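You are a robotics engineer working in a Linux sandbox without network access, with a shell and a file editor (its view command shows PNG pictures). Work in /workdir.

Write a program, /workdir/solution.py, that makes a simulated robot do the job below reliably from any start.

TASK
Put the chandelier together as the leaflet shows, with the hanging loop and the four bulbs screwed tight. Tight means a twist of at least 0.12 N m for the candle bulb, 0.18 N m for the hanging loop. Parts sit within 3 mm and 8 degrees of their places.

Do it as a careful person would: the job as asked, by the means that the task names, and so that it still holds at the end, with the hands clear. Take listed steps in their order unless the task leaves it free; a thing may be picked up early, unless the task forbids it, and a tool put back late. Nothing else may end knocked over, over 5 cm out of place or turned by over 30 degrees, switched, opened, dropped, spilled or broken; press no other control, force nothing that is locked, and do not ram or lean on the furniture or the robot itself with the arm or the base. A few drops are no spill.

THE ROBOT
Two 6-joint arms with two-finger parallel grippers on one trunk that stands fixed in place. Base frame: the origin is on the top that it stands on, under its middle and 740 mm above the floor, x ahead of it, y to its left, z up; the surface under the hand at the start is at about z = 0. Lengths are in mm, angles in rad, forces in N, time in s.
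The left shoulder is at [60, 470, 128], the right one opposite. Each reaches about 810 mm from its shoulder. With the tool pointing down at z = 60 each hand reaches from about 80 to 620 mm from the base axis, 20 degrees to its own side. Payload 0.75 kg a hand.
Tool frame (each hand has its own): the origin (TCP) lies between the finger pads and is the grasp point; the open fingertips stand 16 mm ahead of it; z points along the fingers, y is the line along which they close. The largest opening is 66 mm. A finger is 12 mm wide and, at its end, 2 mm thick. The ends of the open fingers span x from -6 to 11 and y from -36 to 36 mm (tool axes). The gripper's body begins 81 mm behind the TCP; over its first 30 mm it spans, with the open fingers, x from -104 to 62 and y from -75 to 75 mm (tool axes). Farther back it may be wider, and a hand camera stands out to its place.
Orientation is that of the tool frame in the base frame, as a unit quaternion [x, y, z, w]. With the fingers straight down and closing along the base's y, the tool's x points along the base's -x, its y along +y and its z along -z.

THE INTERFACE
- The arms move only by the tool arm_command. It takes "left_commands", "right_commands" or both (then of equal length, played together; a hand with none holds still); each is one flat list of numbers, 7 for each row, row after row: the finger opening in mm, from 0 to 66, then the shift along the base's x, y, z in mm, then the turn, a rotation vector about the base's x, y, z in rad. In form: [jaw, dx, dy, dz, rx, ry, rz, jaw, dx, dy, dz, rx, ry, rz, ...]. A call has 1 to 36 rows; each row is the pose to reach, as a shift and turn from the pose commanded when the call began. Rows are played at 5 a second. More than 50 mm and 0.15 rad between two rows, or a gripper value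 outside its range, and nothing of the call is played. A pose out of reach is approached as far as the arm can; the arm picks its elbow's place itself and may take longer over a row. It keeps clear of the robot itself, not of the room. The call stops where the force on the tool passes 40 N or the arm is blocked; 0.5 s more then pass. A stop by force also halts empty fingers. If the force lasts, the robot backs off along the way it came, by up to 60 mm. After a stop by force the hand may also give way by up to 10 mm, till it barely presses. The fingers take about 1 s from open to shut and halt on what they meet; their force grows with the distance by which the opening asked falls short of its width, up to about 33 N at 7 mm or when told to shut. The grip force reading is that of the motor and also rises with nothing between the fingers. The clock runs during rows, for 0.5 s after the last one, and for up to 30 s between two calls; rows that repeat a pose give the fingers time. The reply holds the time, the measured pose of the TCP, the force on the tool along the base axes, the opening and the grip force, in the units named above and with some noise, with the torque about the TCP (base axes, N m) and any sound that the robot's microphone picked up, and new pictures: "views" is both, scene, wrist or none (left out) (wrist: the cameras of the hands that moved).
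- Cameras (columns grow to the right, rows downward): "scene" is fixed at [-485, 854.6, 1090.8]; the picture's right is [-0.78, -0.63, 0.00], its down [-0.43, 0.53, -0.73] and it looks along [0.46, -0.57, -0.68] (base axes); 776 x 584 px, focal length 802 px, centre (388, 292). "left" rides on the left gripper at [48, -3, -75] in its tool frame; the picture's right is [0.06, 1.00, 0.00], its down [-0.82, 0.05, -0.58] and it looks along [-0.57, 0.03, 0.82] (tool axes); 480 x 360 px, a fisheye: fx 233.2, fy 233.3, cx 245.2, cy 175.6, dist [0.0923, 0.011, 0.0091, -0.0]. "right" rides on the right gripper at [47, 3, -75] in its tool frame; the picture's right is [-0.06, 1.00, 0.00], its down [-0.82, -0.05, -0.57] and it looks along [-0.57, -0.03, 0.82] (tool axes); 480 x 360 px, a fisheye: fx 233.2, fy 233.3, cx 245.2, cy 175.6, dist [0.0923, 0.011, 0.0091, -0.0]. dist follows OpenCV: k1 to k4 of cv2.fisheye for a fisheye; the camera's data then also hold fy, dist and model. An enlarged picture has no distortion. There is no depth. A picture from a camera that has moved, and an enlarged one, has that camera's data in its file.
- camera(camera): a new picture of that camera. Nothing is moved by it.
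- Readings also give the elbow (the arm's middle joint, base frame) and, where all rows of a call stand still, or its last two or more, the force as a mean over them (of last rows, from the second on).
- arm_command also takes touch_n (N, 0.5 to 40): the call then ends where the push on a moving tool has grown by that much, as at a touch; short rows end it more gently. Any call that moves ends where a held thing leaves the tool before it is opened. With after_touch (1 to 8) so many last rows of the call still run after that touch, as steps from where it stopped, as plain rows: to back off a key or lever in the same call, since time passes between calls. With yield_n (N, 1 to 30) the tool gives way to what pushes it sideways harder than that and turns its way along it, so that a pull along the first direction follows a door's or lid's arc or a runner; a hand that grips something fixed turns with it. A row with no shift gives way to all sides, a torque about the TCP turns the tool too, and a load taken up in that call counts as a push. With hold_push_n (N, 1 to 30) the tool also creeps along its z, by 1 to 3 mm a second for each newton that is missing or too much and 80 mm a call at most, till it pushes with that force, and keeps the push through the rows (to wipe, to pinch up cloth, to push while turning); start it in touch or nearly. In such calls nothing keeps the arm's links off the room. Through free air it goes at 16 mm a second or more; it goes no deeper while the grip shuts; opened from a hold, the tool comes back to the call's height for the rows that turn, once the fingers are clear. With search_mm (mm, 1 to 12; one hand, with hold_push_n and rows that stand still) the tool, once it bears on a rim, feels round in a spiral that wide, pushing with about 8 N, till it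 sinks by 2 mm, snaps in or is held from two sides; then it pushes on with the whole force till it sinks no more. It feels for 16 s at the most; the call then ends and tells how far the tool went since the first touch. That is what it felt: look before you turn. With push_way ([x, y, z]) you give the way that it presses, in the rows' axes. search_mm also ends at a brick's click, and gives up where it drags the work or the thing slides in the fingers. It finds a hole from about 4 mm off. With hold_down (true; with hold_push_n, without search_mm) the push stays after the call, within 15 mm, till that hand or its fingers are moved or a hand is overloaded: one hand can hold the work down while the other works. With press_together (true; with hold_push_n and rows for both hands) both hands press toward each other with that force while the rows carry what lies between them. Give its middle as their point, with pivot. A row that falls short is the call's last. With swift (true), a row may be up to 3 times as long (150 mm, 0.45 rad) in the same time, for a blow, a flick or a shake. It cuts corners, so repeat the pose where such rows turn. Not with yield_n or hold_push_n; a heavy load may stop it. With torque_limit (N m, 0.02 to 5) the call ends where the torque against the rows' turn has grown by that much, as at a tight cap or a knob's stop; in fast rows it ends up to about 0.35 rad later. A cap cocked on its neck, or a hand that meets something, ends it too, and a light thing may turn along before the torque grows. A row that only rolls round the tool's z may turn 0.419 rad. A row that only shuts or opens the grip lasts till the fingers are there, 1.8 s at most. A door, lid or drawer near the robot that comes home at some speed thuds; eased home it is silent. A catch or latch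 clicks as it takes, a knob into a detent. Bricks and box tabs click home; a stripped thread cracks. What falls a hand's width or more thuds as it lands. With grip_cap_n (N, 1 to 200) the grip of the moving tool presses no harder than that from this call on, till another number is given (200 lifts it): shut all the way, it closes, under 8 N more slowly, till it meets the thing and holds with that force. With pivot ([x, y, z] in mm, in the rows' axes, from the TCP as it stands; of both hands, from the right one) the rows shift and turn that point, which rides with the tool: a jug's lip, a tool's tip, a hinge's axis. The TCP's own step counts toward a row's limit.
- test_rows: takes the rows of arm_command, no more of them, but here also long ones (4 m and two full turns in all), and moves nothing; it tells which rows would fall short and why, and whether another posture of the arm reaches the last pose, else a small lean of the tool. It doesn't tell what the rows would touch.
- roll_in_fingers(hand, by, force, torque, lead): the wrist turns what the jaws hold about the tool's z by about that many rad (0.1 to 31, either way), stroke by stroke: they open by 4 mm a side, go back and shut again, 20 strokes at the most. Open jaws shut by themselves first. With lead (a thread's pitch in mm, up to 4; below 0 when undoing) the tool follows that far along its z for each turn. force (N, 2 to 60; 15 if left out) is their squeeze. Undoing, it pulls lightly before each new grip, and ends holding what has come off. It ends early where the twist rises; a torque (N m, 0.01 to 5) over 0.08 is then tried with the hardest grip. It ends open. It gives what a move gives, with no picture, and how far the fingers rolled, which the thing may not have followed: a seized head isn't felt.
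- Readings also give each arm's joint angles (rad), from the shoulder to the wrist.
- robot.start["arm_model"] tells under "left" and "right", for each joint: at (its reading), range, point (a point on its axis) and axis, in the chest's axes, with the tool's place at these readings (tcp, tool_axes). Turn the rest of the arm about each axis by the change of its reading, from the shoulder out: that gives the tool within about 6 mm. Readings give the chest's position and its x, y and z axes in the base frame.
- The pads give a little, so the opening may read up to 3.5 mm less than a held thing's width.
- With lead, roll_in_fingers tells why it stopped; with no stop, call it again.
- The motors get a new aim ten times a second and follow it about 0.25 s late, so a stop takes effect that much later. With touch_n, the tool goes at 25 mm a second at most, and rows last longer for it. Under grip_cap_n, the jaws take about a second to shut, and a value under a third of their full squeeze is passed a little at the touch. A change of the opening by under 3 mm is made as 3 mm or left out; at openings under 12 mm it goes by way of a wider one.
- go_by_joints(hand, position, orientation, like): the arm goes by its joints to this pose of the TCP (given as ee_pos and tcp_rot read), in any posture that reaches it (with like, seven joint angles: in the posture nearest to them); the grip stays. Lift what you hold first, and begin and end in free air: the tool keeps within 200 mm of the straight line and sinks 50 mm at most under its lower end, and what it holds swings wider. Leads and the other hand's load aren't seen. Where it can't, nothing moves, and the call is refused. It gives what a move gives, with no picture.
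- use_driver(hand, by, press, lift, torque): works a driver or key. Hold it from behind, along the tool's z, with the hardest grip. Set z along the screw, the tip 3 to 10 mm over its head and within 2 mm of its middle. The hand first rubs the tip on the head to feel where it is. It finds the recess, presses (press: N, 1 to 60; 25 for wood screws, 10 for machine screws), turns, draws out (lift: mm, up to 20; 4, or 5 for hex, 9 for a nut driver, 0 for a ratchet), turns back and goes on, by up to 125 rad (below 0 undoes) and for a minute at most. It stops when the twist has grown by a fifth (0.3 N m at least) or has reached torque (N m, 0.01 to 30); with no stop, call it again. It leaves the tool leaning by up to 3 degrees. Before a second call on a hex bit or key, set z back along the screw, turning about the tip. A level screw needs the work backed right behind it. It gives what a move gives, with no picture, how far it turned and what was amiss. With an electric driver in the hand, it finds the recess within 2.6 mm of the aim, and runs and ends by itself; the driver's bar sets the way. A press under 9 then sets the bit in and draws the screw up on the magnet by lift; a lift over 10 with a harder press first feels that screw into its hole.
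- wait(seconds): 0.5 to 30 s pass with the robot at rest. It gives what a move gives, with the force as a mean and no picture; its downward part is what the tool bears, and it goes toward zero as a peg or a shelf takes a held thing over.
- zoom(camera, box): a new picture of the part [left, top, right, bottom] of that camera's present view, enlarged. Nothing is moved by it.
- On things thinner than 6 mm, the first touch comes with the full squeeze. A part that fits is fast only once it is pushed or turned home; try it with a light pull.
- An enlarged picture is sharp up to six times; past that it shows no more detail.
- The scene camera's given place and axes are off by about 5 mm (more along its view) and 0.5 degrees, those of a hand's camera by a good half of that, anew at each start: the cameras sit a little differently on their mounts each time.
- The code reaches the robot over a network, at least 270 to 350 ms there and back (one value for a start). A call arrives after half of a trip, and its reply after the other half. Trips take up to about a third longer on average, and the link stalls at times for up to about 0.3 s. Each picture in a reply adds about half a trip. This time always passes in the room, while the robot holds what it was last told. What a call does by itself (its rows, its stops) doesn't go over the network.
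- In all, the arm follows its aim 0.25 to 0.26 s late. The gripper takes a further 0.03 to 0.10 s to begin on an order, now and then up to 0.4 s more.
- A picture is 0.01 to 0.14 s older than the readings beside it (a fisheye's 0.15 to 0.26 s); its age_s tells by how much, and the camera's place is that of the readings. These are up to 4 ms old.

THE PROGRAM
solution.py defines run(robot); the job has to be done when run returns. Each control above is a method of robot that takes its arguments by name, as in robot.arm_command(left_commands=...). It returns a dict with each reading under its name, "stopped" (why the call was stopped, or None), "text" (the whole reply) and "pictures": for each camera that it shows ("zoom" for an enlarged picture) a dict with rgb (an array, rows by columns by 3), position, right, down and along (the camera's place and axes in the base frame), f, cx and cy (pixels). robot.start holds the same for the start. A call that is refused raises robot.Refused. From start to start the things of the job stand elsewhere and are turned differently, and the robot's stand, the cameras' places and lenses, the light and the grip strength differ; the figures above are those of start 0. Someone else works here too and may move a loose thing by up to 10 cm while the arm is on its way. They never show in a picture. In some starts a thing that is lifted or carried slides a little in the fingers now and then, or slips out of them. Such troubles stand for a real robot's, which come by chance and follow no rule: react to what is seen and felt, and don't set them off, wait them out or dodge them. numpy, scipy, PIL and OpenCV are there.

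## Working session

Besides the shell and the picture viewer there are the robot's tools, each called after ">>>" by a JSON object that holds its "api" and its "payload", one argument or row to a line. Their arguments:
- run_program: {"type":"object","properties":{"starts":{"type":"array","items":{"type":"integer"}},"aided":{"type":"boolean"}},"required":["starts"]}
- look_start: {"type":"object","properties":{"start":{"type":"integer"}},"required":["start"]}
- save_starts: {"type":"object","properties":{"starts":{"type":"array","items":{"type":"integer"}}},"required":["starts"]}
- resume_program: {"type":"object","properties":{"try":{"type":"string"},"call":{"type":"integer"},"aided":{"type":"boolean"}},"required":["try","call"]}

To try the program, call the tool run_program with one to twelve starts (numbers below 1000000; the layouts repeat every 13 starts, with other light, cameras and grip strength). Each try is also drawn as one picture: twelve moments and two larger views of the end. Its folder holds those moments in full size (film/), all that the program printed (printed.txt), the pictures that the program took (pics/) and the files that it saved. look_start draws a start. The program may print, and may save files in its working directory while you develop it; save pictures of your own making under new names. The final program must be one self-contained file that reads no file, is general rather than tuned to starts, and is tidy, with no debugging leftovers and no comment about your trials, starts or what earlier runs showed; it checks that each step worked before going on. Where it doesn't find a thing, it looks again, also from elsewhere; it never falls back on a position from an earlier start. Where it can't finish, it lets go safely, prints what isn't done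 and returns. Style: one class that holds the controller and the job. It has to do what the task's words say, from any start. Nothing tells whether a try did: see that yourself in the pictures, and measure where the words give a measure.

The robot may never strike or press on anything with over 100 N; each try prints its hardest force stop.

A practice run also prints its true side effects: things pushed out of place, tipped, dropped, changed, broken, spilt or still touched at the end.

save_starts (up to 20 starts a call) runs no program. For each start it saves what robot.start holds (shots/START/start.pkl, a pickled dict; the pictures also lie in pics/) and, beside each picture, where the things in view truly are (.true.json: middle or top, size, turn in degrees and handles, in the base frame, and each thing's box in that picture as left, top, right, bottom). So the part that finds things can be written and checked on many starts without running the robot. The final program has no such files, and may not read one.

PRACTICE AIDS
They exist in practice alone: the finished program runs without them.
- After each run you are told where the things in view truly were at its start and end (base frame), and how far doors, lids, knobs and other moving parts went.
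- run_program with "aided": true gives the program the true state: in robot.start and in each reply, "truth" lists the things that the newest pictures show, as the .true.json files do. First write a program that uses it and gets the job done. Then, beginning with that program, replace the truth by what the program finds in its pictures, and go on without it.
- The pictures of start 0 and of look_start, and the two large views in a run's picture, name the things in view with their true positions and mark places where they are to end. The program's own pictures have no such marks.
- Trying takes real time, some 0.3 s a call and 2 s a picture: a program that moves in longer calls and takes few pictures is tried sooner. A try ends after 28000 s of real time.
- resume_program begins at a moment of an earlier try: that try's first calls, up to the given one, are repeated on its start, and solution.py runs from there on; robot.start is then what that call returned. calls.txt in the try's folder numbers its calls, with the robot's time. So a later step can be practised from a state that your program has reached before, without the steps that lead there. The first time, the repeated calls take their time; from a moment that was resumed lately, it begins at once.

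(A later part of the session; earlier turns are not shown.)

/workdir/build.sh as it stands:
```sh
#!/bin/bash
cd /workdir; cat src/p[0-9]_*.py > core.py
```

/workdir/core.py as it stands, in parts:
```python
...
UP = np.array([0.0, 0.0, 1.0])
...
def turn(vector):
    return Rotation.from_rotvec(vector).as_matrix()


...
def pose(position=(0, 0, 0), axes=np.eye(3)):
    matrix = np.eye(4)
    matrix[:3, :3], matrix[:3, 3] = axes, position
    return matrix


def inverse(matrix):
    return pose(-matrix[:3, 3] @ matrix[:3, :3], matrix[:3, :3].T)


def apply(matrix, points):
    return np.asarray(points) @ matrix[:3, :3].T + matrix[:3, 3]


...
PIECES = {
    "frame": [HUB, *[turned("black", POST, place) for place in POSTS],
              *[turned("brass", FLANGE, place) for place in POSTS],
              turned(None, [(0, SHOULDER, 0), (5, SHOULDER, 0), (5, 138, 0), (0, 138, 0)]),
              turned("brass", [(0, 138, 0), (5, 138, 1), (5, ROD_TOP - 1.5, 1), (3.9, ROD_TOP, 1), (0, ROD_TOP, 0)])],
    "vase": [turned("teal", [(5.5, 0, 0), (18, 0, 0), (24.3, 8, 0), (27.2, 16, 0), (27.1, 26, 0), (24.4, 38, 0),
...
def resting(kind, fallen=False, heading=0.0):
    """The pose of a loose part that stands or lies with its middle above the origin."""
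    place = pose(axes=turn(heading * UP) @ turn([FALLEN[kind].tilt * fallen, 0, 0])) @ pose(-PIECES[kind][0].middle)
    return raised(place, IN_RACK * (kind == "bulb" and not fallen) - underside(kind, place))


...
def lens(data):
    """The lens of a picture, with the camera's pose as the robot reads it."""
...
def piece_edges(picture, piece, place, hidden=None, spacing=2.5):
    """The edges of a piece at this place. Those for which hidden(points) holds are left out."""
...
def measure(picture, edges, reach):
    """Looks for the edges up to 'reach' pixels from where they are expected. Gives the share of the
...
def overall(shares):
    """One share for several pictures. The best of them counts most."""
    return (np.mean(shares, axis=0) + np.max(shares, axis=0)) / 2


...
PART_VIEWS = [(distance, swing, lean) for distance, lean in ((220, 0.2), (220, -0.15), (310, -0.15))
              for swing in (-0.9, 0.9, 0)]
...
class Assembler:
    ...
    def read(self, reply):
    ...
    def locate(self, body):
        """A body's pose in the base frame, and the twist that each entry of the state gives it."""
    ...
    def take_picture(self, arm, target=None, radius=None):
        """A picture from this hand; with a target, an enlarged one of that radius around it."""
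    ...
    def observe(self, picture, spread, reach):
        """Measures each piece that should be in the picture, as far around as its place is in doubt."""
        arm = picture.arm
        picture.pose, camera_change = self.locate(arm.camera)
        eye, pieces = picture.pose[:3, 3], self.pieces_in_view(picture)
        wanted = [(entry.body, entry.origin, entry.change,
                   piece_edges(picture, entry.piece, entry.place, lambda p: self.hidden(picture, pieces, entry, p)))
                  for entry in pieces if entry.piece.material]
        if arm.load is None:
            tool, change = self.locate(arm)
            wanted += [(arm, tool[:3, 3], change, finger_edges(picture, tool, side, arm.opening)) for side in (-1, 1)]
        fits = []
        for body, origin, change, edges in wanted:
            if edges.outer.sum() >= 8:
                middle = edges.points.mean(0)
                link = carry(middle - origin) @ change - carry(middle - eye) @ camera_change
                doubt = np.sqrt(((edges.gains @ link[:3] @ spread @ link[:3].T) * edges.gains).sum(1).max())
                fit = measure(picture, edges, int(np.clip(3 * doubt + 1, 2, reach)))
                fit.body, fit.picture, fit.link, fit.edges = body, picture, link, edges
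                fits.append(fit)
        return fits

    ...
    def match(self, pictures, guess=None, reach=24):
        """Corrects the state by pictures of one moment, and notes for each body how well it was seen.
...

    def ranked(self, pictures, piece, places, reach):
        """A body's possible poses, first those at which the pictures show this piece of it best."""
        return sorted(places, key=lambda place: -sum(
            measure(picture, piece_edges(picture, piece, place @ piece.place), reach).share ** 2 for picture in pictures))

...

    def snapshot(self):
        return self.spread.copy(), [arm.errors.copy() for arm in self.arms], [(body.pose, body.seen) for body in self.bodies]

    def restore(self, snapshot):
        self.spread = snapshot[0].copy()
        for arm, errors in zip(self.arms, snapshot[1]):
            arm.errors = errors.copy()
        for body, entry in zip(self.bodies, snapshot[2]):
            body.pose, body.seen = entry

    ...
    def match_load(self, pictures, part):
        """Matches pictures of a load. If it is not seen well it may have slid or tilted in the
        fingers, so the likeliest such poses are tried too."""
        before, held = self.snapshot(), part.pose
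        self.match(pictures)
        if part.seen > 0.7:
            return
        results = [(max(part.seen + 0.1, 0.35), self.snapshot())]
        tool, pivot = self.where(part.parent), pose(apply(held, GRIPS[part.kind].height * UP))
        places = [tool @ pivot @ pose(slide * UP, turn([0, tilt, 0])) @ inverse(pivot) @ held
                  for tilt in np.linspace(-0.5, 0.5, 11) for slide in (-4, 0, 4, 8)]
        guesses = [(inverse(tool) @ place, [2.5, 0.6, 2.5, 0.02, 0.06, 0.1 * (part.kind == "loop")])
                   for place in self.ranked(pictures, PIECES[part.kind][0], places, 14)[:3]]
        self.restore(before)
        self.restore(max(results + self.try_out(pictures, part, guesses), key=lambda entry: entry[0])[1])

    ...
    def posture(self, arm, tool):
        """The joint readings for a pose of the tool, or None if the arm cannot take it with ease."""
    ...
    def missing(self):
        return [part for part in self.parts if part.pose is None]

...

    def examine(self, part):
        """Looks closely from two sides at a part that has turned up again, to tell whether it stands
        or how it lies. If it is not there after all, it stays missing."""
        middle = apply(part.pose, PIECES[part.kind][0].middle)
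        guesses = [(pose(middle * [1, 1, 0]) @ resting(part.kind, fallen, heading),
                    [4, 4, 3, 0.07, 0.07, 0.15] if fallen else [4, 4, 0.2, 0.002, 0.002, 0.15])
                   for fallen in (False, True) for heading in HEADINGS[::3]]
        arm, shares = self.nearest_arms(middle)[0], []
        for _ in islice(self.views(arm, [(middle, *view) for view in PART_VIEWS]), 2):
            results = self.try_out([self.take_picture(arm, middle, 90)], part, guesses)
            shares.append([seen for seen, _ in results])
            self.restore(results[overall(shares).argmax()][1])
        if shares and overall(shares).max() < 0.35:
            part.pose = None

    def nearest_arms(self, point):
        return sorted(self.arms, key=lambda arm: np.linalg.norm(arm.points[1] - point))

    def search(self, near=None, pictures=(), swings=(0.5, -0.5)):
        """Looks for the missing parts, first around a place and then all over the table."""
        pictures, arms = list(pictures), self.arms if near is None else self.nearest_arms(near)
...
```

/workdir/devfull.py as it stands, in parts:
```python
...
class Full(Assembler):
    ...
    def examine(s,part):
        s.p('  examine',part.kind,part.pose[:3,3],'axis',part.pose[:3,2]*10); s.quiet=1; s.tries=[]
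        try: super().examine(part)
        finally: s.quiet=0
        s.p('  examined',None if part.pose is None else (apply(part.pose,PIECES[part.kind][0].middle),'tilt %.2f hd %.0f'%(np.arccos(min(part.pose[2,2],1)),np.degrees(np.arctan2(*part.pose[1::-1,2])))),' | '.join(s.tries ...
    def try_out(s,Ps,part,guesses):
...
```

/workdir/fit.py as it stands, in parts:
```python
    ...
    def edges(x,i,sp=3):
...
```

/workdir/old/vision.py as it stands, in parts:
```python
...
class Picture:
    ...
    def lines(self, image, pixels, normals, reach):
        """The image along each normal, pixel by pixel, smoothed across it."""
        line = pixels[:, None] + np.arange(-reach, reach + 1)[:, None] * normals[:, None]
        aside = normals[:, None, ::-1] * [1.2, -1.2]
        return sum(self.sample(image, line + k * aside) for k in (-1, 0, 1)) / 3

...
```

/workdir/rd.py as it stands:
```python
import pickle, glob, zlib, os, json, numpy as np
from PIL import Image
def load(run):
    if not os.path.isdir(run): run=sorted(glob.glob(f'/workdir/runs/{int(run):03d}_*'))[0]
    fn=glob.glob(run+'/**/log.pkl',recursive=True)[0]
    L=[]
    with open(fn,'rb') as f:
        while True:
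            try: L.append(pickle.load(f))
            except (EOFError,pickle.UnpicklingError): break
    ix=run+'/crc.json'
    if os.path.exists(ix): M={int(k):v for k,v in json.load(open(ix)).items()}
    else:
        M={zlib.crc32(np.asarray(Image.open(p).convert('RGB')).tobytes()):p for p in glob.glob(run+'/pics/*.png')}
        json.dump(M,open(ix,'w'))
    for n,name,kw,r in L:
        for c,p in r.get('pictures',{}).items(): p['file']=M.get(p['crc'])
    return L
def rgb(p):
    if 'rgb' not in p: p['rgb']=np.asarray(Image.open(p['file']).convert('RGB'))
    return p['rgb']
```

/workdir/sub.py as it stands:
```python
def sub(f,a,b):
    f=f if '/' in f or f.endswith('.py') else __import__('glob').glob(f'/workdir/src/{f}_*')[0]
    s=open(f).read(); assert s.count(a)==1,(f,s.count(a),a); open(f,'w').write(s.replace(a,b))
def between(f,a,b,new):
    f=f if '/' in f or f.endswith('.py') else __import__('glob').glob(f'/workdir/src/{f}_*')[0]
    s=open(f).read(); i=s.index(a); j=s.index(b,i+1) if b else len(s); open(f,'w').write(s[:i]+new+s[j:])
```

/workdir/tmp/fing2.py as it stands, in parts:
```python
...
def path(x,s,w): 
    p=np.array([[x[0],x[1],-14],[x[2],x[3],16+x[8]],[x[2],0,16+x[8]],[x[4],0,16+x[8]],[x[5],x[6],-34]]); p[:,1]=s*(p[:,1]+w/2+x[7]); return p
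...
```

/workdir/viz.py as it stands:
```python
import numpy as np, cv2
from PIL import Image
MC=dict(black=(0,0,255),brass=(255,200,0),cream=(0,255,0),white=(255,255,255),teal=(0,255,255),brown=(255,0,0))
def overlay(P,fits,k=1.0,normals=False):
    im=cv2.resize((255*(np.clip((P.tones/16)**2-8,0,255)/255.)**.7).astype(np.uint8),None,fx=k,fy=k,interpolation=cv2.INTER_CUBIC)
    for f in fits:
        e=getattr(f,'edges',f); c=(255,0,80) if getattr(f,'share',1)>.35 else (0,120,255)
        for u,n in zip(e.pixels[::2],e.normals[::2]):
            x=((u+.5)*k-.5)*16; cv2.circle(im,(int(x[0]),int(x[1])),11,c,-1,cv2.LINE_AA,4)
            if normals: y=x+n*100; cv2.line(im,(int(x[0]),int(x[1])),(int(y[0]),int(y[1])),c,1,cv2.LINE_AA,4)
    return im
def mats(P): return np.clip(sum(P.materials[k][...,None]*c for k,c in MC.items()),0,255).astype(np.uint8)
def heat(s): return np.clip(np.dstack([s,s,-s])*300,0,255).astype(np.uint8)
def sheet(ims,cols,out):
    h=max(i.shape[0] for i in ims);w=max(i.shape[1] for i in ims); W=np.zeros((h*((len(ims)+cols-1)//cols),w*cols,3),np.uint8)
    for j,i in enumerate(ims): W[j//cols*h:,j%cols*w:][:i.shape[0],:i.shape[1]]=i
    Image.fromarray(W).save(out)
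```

View /workdir/tmp/a.png

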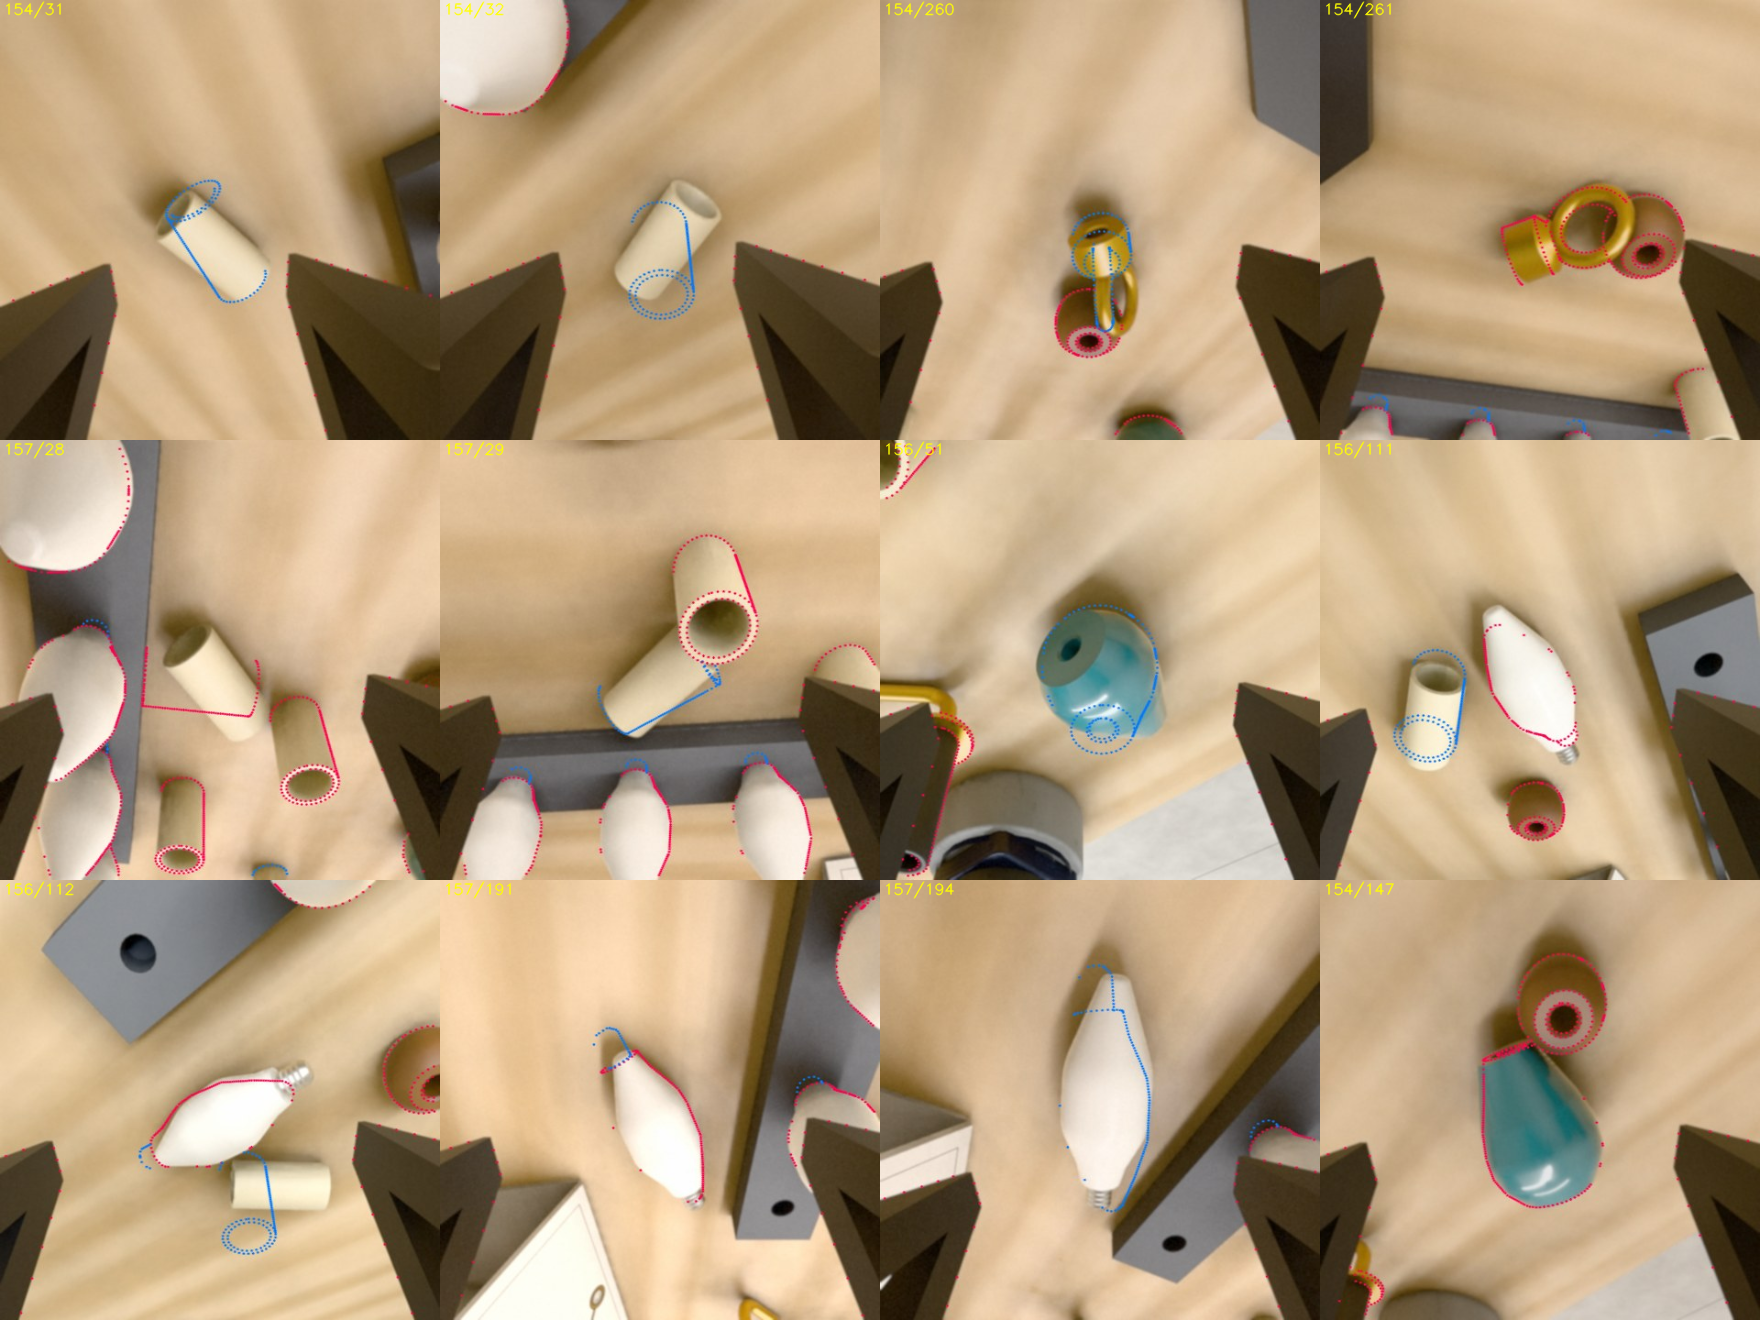

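```bash
cd /workdir && python3 - <<'E'
import sys; sys.path.insert(0,'/workdir')
from sub import *
sub('p5','''        arm = picture.arm
        picture.pose, camera_change = self.locate(arm.camera)
''','''        arm = picture.arm
        arm.joints = picture.joints
        picture.pose, camera_change = self.locate(arm.camera)
''')
between('p5','''    def ranked(self''','''    def snapshot(self''','''    def ranked(self, pictures, pieces, places, reach):
        """A body's possible poses, first those at which the pictures show these pieces of it best."""
        return sorted(places, key=lambda place: -sum(
            measure(picture, piece_edges(picture, piece, place @ piece.place), reach).share ** 2
            for picture in pictures for piece in pieces))

    def fit_ring(self, pictures, place, angles):
        """The loop's pose, turned by that one of these angles at which the pictures show its ring best."""
        return self.ranked(pictures, PIECES["loop"][1:], [place @ pose(axes=turn(angle * UP)) for angle in angles], 4)[0]

''')
sub('p5','self.ranked(pictures, PIECES[part.kind][0], places, 14)','self.ranked(pictures, PIECES[part.kind][:1], places, 14)')
between('p7','''    def examine(self''','''    def nearest_arms(self''','''    def examine(self, part):
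        """Looks closely from two sides at a part that has turned up again. If it is not there after
        all, it stays missing."""
        middle = apply(part.pose, PIECES[part.kind][0].middle)
        arm = self.nearest_arms(middle)[0]
        views = self.views(arm, [(middle, *view) for view in PART_VIEWS])
        pictures = [self.take_picture(arm, middle, 110) for _ in islice(views, 2)]
        if pictures and not self.match_stance(pictures, part, pose(middle * [1, 1, 0])):
            part.pose = None

    def match_stance(self, pictures, part, spot):
        """Finds out whether the part at this spot stands, or how it lies. Tells whether it was seen."""
        guesses = []
        for fallen, count, deviations in ((False, 1, [4, 4, 0.2, 0.002, 0.002, 0.05]), (True, 5, [4, 4, 3, 0.08, 0.08, 0.06])):
            places = [spot @ resting(part.kind, fallen, heading) for heading in np.radians(np.arange(0, 360, 5))]
            guesses += [(place, deviations) for place in self.ranked(pictures, PIECES[part.kind], places, 18)[:count]]
        self.restore(max(self.try_out(pictures, part, guesses), key=lambda entry: entry[0])[1])
        return part.seen > 0.35

''')
E
./build.sh; cat > tmp/exam_cases.py <<'E'
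"""collects examine cases (state, two zoom replies, middle) from topple runs"""
import sys,pickle,os,re,glob; sys.path.insert(0,'/workdir')
from devfull import *
import rd
cases=[]
for d in sorted(sum([glob.glob(f'/workdir/runs/{a}*') for a in sys.argv[2:]],[])):
    L=rd.load(d); lines=open(d+'/dev.txt').read().split('\n'); case=None; seen=set(); tip=0
    for i,l in enumerate(lines):
        m=re.match(r'\[(\d+)\] CASE (\d+) (\w+)',l)
        if m: case,ck=int(m[2]),m[3]
        m=re.match(r'\[(\d+)\]   examine (\w+) \[(.*?)\] axis \[(.*?)\]',l)
        if m and m[2]==ck and os.path.exists(f'{d}/st/down{case}.pkl'):
            n=int(m[1]); kind=m[2]; mid=np.array(m[3].split(),float)+np.array(m[4].split(),float)/10*PIECES[kind][0].middle[2]
            key=(case,tuple((mid[:2]/25).round()))
            if key in seen: continue
            seen.add(key); e=next(x for x in lines[i:] if 'examined' in x); n2=int(re.match(r'\[(\d+)\]',e)[1])
            Z=[(kw['camera'],r) for k,name,kw,r in L if name=='zoom' and n<k<=n2]
            for c,r in Z: rd.rgb(r['pictures']['zoom'])
            cases.append(dict(name=f'{d[-3:]}/{n}',state=f'{d}/st/down{case}.pkl',kind=kind,mid=mid,Z=Z))
pickle.dump(cases,open(sys.argv[1],'wb')); print(len(cases))
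E
python3 tmp/exam_cases.py tmp/exam036.pkl 036; cat > tmp/exam_test.py <<'E'
import sys,pickle,time; sys.path.insert(0,'/workdir')
from devfull import *
import core
cases=pickle.load(open(sys.argv[1],'rb')); sel=sys.argv[3:]; out=[]
for c in cases:
    if sel and c['kind'] not in sel: continue
    Z=list(c['Z'])
    class Fake:
        def zoom(s,camera,box): return Z.pop(0)[1]
    class T(Assembler):
        def try_out(s,*a): R=super().try_out(*a); s.R=[r[0] for r in R]; return R
    A=T.__new__(T); A.__dict__.update(pickle.load(open(c['state'],'rb'))); A.robot=Fake()
    part=[p for p in A.missing() if p.kind==c['kind']][-1]; arm=A.arms[c['Z'][0][0]=='right']; arm.opening=66
    P=[]
    for cam,r in c['Z']:
        arm.joints=A.posture(arm,lens(r['pictures']['zoom']).pose@inverse(arm.mount)) if A.posture(arm,lens(r['pictures']['zoom']).pose@inverse(arm.mount)) is not None else arm.joints
        P.append(A.take_picture(arm,c['mid'],90))
    t=time.time(); ok=A.match_stance(P,part,pose(c['mid']*[1,1,0])); m=apply(part.pose,PIECES[part.kind][0].middle)
    print(c['name'],c['kind'],ok,'%.0fs'%(time.time()-t),'tilt %.2f'%np.arccos(min(1,part.pose[2,2])),'mid',m,'off',(m-c['mid'])[:2],' '.join('%.2f'%x for x in A.R),flush=True)
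    for p in P:
        F=[f for f in A.observe(p,A.spread,3) if f.body is part]
        for f in F: f.edges.pixels=np.repeat(f.edges.pixels,2,0); f.edges.normals=np.repeat(f.edges.normals,2,0)
        im=viz.overlay(p,F); h=im.shape[0]//2; im=cv2.resize(im[h-120:h+120,h-120:h+120],(200,200),interpolation=cv2.INTER_AREA); cv2.putText(im,c['name'],(3,14),0,.5,(255,255,0),1,cv2.LINE_AA); out.append(im)
viz.sheet(out,10,sys.argv[2])
E
(python3 tmp/exam_test.py tmp/exam036.pkl tmp/a.png sleeve bulb vase loop > tmp/ex_a.txt 2>&1 &); python3 tmp/exam_test.py tmp/exam036.pkl tmp/b.png dish collar bead; sleep 45; cat tmp/ex_a.txt
```

```text
36
154/214 dish True 5s tilt 3.13 mid [123.7 257.4   7.2] off [1.7 1.4] 0.17 0.80 0.80 0.80 0.80 0.80
154/311 dish True 7s tilt 0.00 mid [197.7 216.3   8.5] off [1.7 2.3] 0.83 0.55 0.55 0.55 0.55 0.55
154/1070 bead True 4s tilt 1.57 mid [  78.4 -194.    16.8] off [2.3 2. ] 0.37 0.74 0.62 0.66 0.63 0.58
154/1162 bead True 4s tilt 1.58 mid [ 381.8 -242.    17.6] off [1.7 2. ] 0.46 0.78 0.74 0.64 0.71 0.67
154/1257 bead True 4s tilt 1.58 mid [ 376.2 -359.3   17.8] off [0.2 2.8] 0.37 0.73 0.64 0.72 0.64 0.65
154/1365 bead True 3s tilt 1.58 mid [ 376.2 -360.3   16.4] off [2.1 3.7] 0.00 0.66 0.67 0.73 0.53 0.58
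155/193 collar True 4s tilt 1.58 mid [262.8 240.9  16.1] off [2.8 0.9] 0.00 0.93 0.95 0.91 0.89 0.92
156/114 dish True 5s tilt 3.13 mid [-16.9 221.5   8.3] off [-0.9  1.5] 0.00 0.80 0.80 0.80 0.80 0.80
156/141 dish True 6s tilt 0.00 mid [ -6.8 177.6   8.6] off [1.2 1.6] 0.71 0.39 0.39 0.39 0.39 0.39
156/277 collar True 4s tilt 1.57 mid [258.5 214.4  15.5] off [2.5 0.4] 0.00 0.91 0.88 0.86 0.87 0.85
156/306 collar True 4s tilt 0.00 mid [359.  360.6   7.9] off [1.  0.6] 0.64 0.31 0.38 0.28 0.00 0.26
156/342 bead True 3s tilt 1.59 mid [ 139.6 -344.5   19.1] off [1.6 1.6] 0.42 0.81 0.79 0.72 0.73 0.70
156/369 bead True 3s tilt 0.00 mid [ 374.  -299.4   14. ] off [1.9 0.6] 0.82 0.73 0.74 0.67 0.78 0.78
157/177 dish True 7s tilt 3.13 mid [188.3 223.    7.6] off [2.3 1. ] 0.14 0.78 0.78 0.78 0.78 0.78
157/248 dish True 7s tilt 0.00 mid [162.6 218.2   8.5] off [2.6 2.2] 0.82 0.53 0.53 0.53 0.53 0.53
157/363 collar True 4s tilt 1.57 mid [225.8 171.9  15.8] off [1.7 1.9] 0.23 0.94 0.97 0.93 0.98 0.95
157/392 collar True 4s tilt 0.00 mid [376.9 331.5   8.1] off [0.9 1.5] 0.74 0.41 0.32 0.27 0.37 0.31
157/419 bead True 3s tilt 1.58 mid [  65.1 -301.5   16.7] off [1.1 2.5] 0.48 0.91 0.89 0.88 0.82 0.84
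154/66 sleeve True 6s tilt 1.58 mid [ 180.5 -293.8   12.5] off [2.5 2.3] 0.03 0.83 0.84 0.38 0.39 0.47
154/93 sleeve True 4s tilt 1.57 mid [ 374.6 -390.4   12.2] off [2.6 1.6] 0.02 0.88 0.90 0.80 0.81 0.35
154/398 vase True 5s tilt 1.89 mid [  89.3 -206.4   23.4] off [1.3 1.4] 0.00 0.68 0.64 0.66 0.58 0.42
154/612 vase True 4s tilt 0.00 mid [  22.3 -159.1   34.1] off [-1.7  0.9] 0.78 0.00 0.00 0.06 0.08 0.11
154/706 loop True 7s tilt 1.91 mid [ 129.3 -294.6   15.8] off [-2.7 -0.6] 0.19 0.29 0.37 0.25 0.25 0.46
154/817 loop False 6s tilt 1.80 mid [ 234.  -112.    14.2] off [0. 0.] 0.00 0.00 0.00 0.01 0.00 0.00
154/1743 bulb False 4s tilt 0.00 mid [270.  273.8  56.8] off [0. 0.] 0.00 0.00 0.00 0.00 0.00 0.00
154/1764 bulb True 5s tilt 1.47 mid [ 394.8 -177.4   14.9] off [ 2.8 -1.2] 0.00 0.50 0.34 0.47 0.52 0.57
155/60 sleeve True 5s tilt 1.57 mid [ 180.4 -270.    12.5] off [0.4 2. ] 0.01 0.84 0.85 0.80 0.79 0.44
156/65 sleeve True 4s tilt 1.57 mid [ 287.9 -445.1   13.5] off [ 1.9 -1.1] 0.00 0.88 0.84 0.82 0.59 0.40
156/171 vase True 5s tilt 1.83 mid [  48.1 -132.2   23.7] off [-9.9  1.8] 0.14 0.82 0.80 0.69 0.59 0.39
156/218 loop True 6s tilt 1.83 mid [  31.6 -284.5   14.5] off [ 1.6 -0.5] 0.14 0.90 0.75 0.89 0.89 0.89
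156/245 loop True 6s tilt 0.00 mid [  47.1 -283.    10.2] off [1.1 3. ] 0.76 0.35 0.23 0.34 0.19 0.24
156/396 bulb True 5s tilt 1.34 mid [ 336.5 -387.4   20.5] off [ 2.5 -1.1] 0.00 0.55 0.43 0.52 0.44 0.41
157/72 sleeve True 6s tilt 1.55 mid [ 208.2 -283.8   12.2] off [0.2 0.2] 0.06 0.86 0.86 0.82 0.83 0.36
157/303 loop True 5s tilt 1.82 mid [   9.3 -265.6   14.1] off [1.3 0.4] 0.12 0.75 0.88 0.87 0.66 0.87
157/332 loop True 5s tilt 0.00 mid [  23.2 -225.1   10. ] off [-0.8  0.9] 0.74 0.38 0.32 0.17 0.32 0.29
157/626 bulb True 5s tilt 1.45 mid [ 331.1 -219.6   15.7] off [1.  2.6] 0.05 0.52 0.36 0.56 0.34 0.58
```

```bash
cd /workdir && ls && wc -l src/* core.py solution.py && cat build.sh
```

```text
__pycache__
build.sh
calls.py
core.py
dev_plain.py
devfull.py
devlog.py
devrun.py
devx.py
dv.py
e1.py
fit.py
jq.py
mont.py
old
ov.py
pics
plot.py
pr.sh
rd.py
replay.py
runs
shots
show.sh
solution.py
src
start0
stats.py
sub.py
tmp
viz.py
   113 src/p1_geometry.py
   164 src/p2_shapes.py
   262 src/p3_pictures.py
    45 src/p4_const.py
   290 src/p5_estimate.py
   249 src/p6_motion.py
   128 src/p7_survey.py
   418 src/p8_handle.py
   175 src/p9_job.py
  1844 core.py
  1705 solution.py
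  5393 total
#!/bin/bash
cd /workdir; cat src/p[0-9]_*.py > core.py
```

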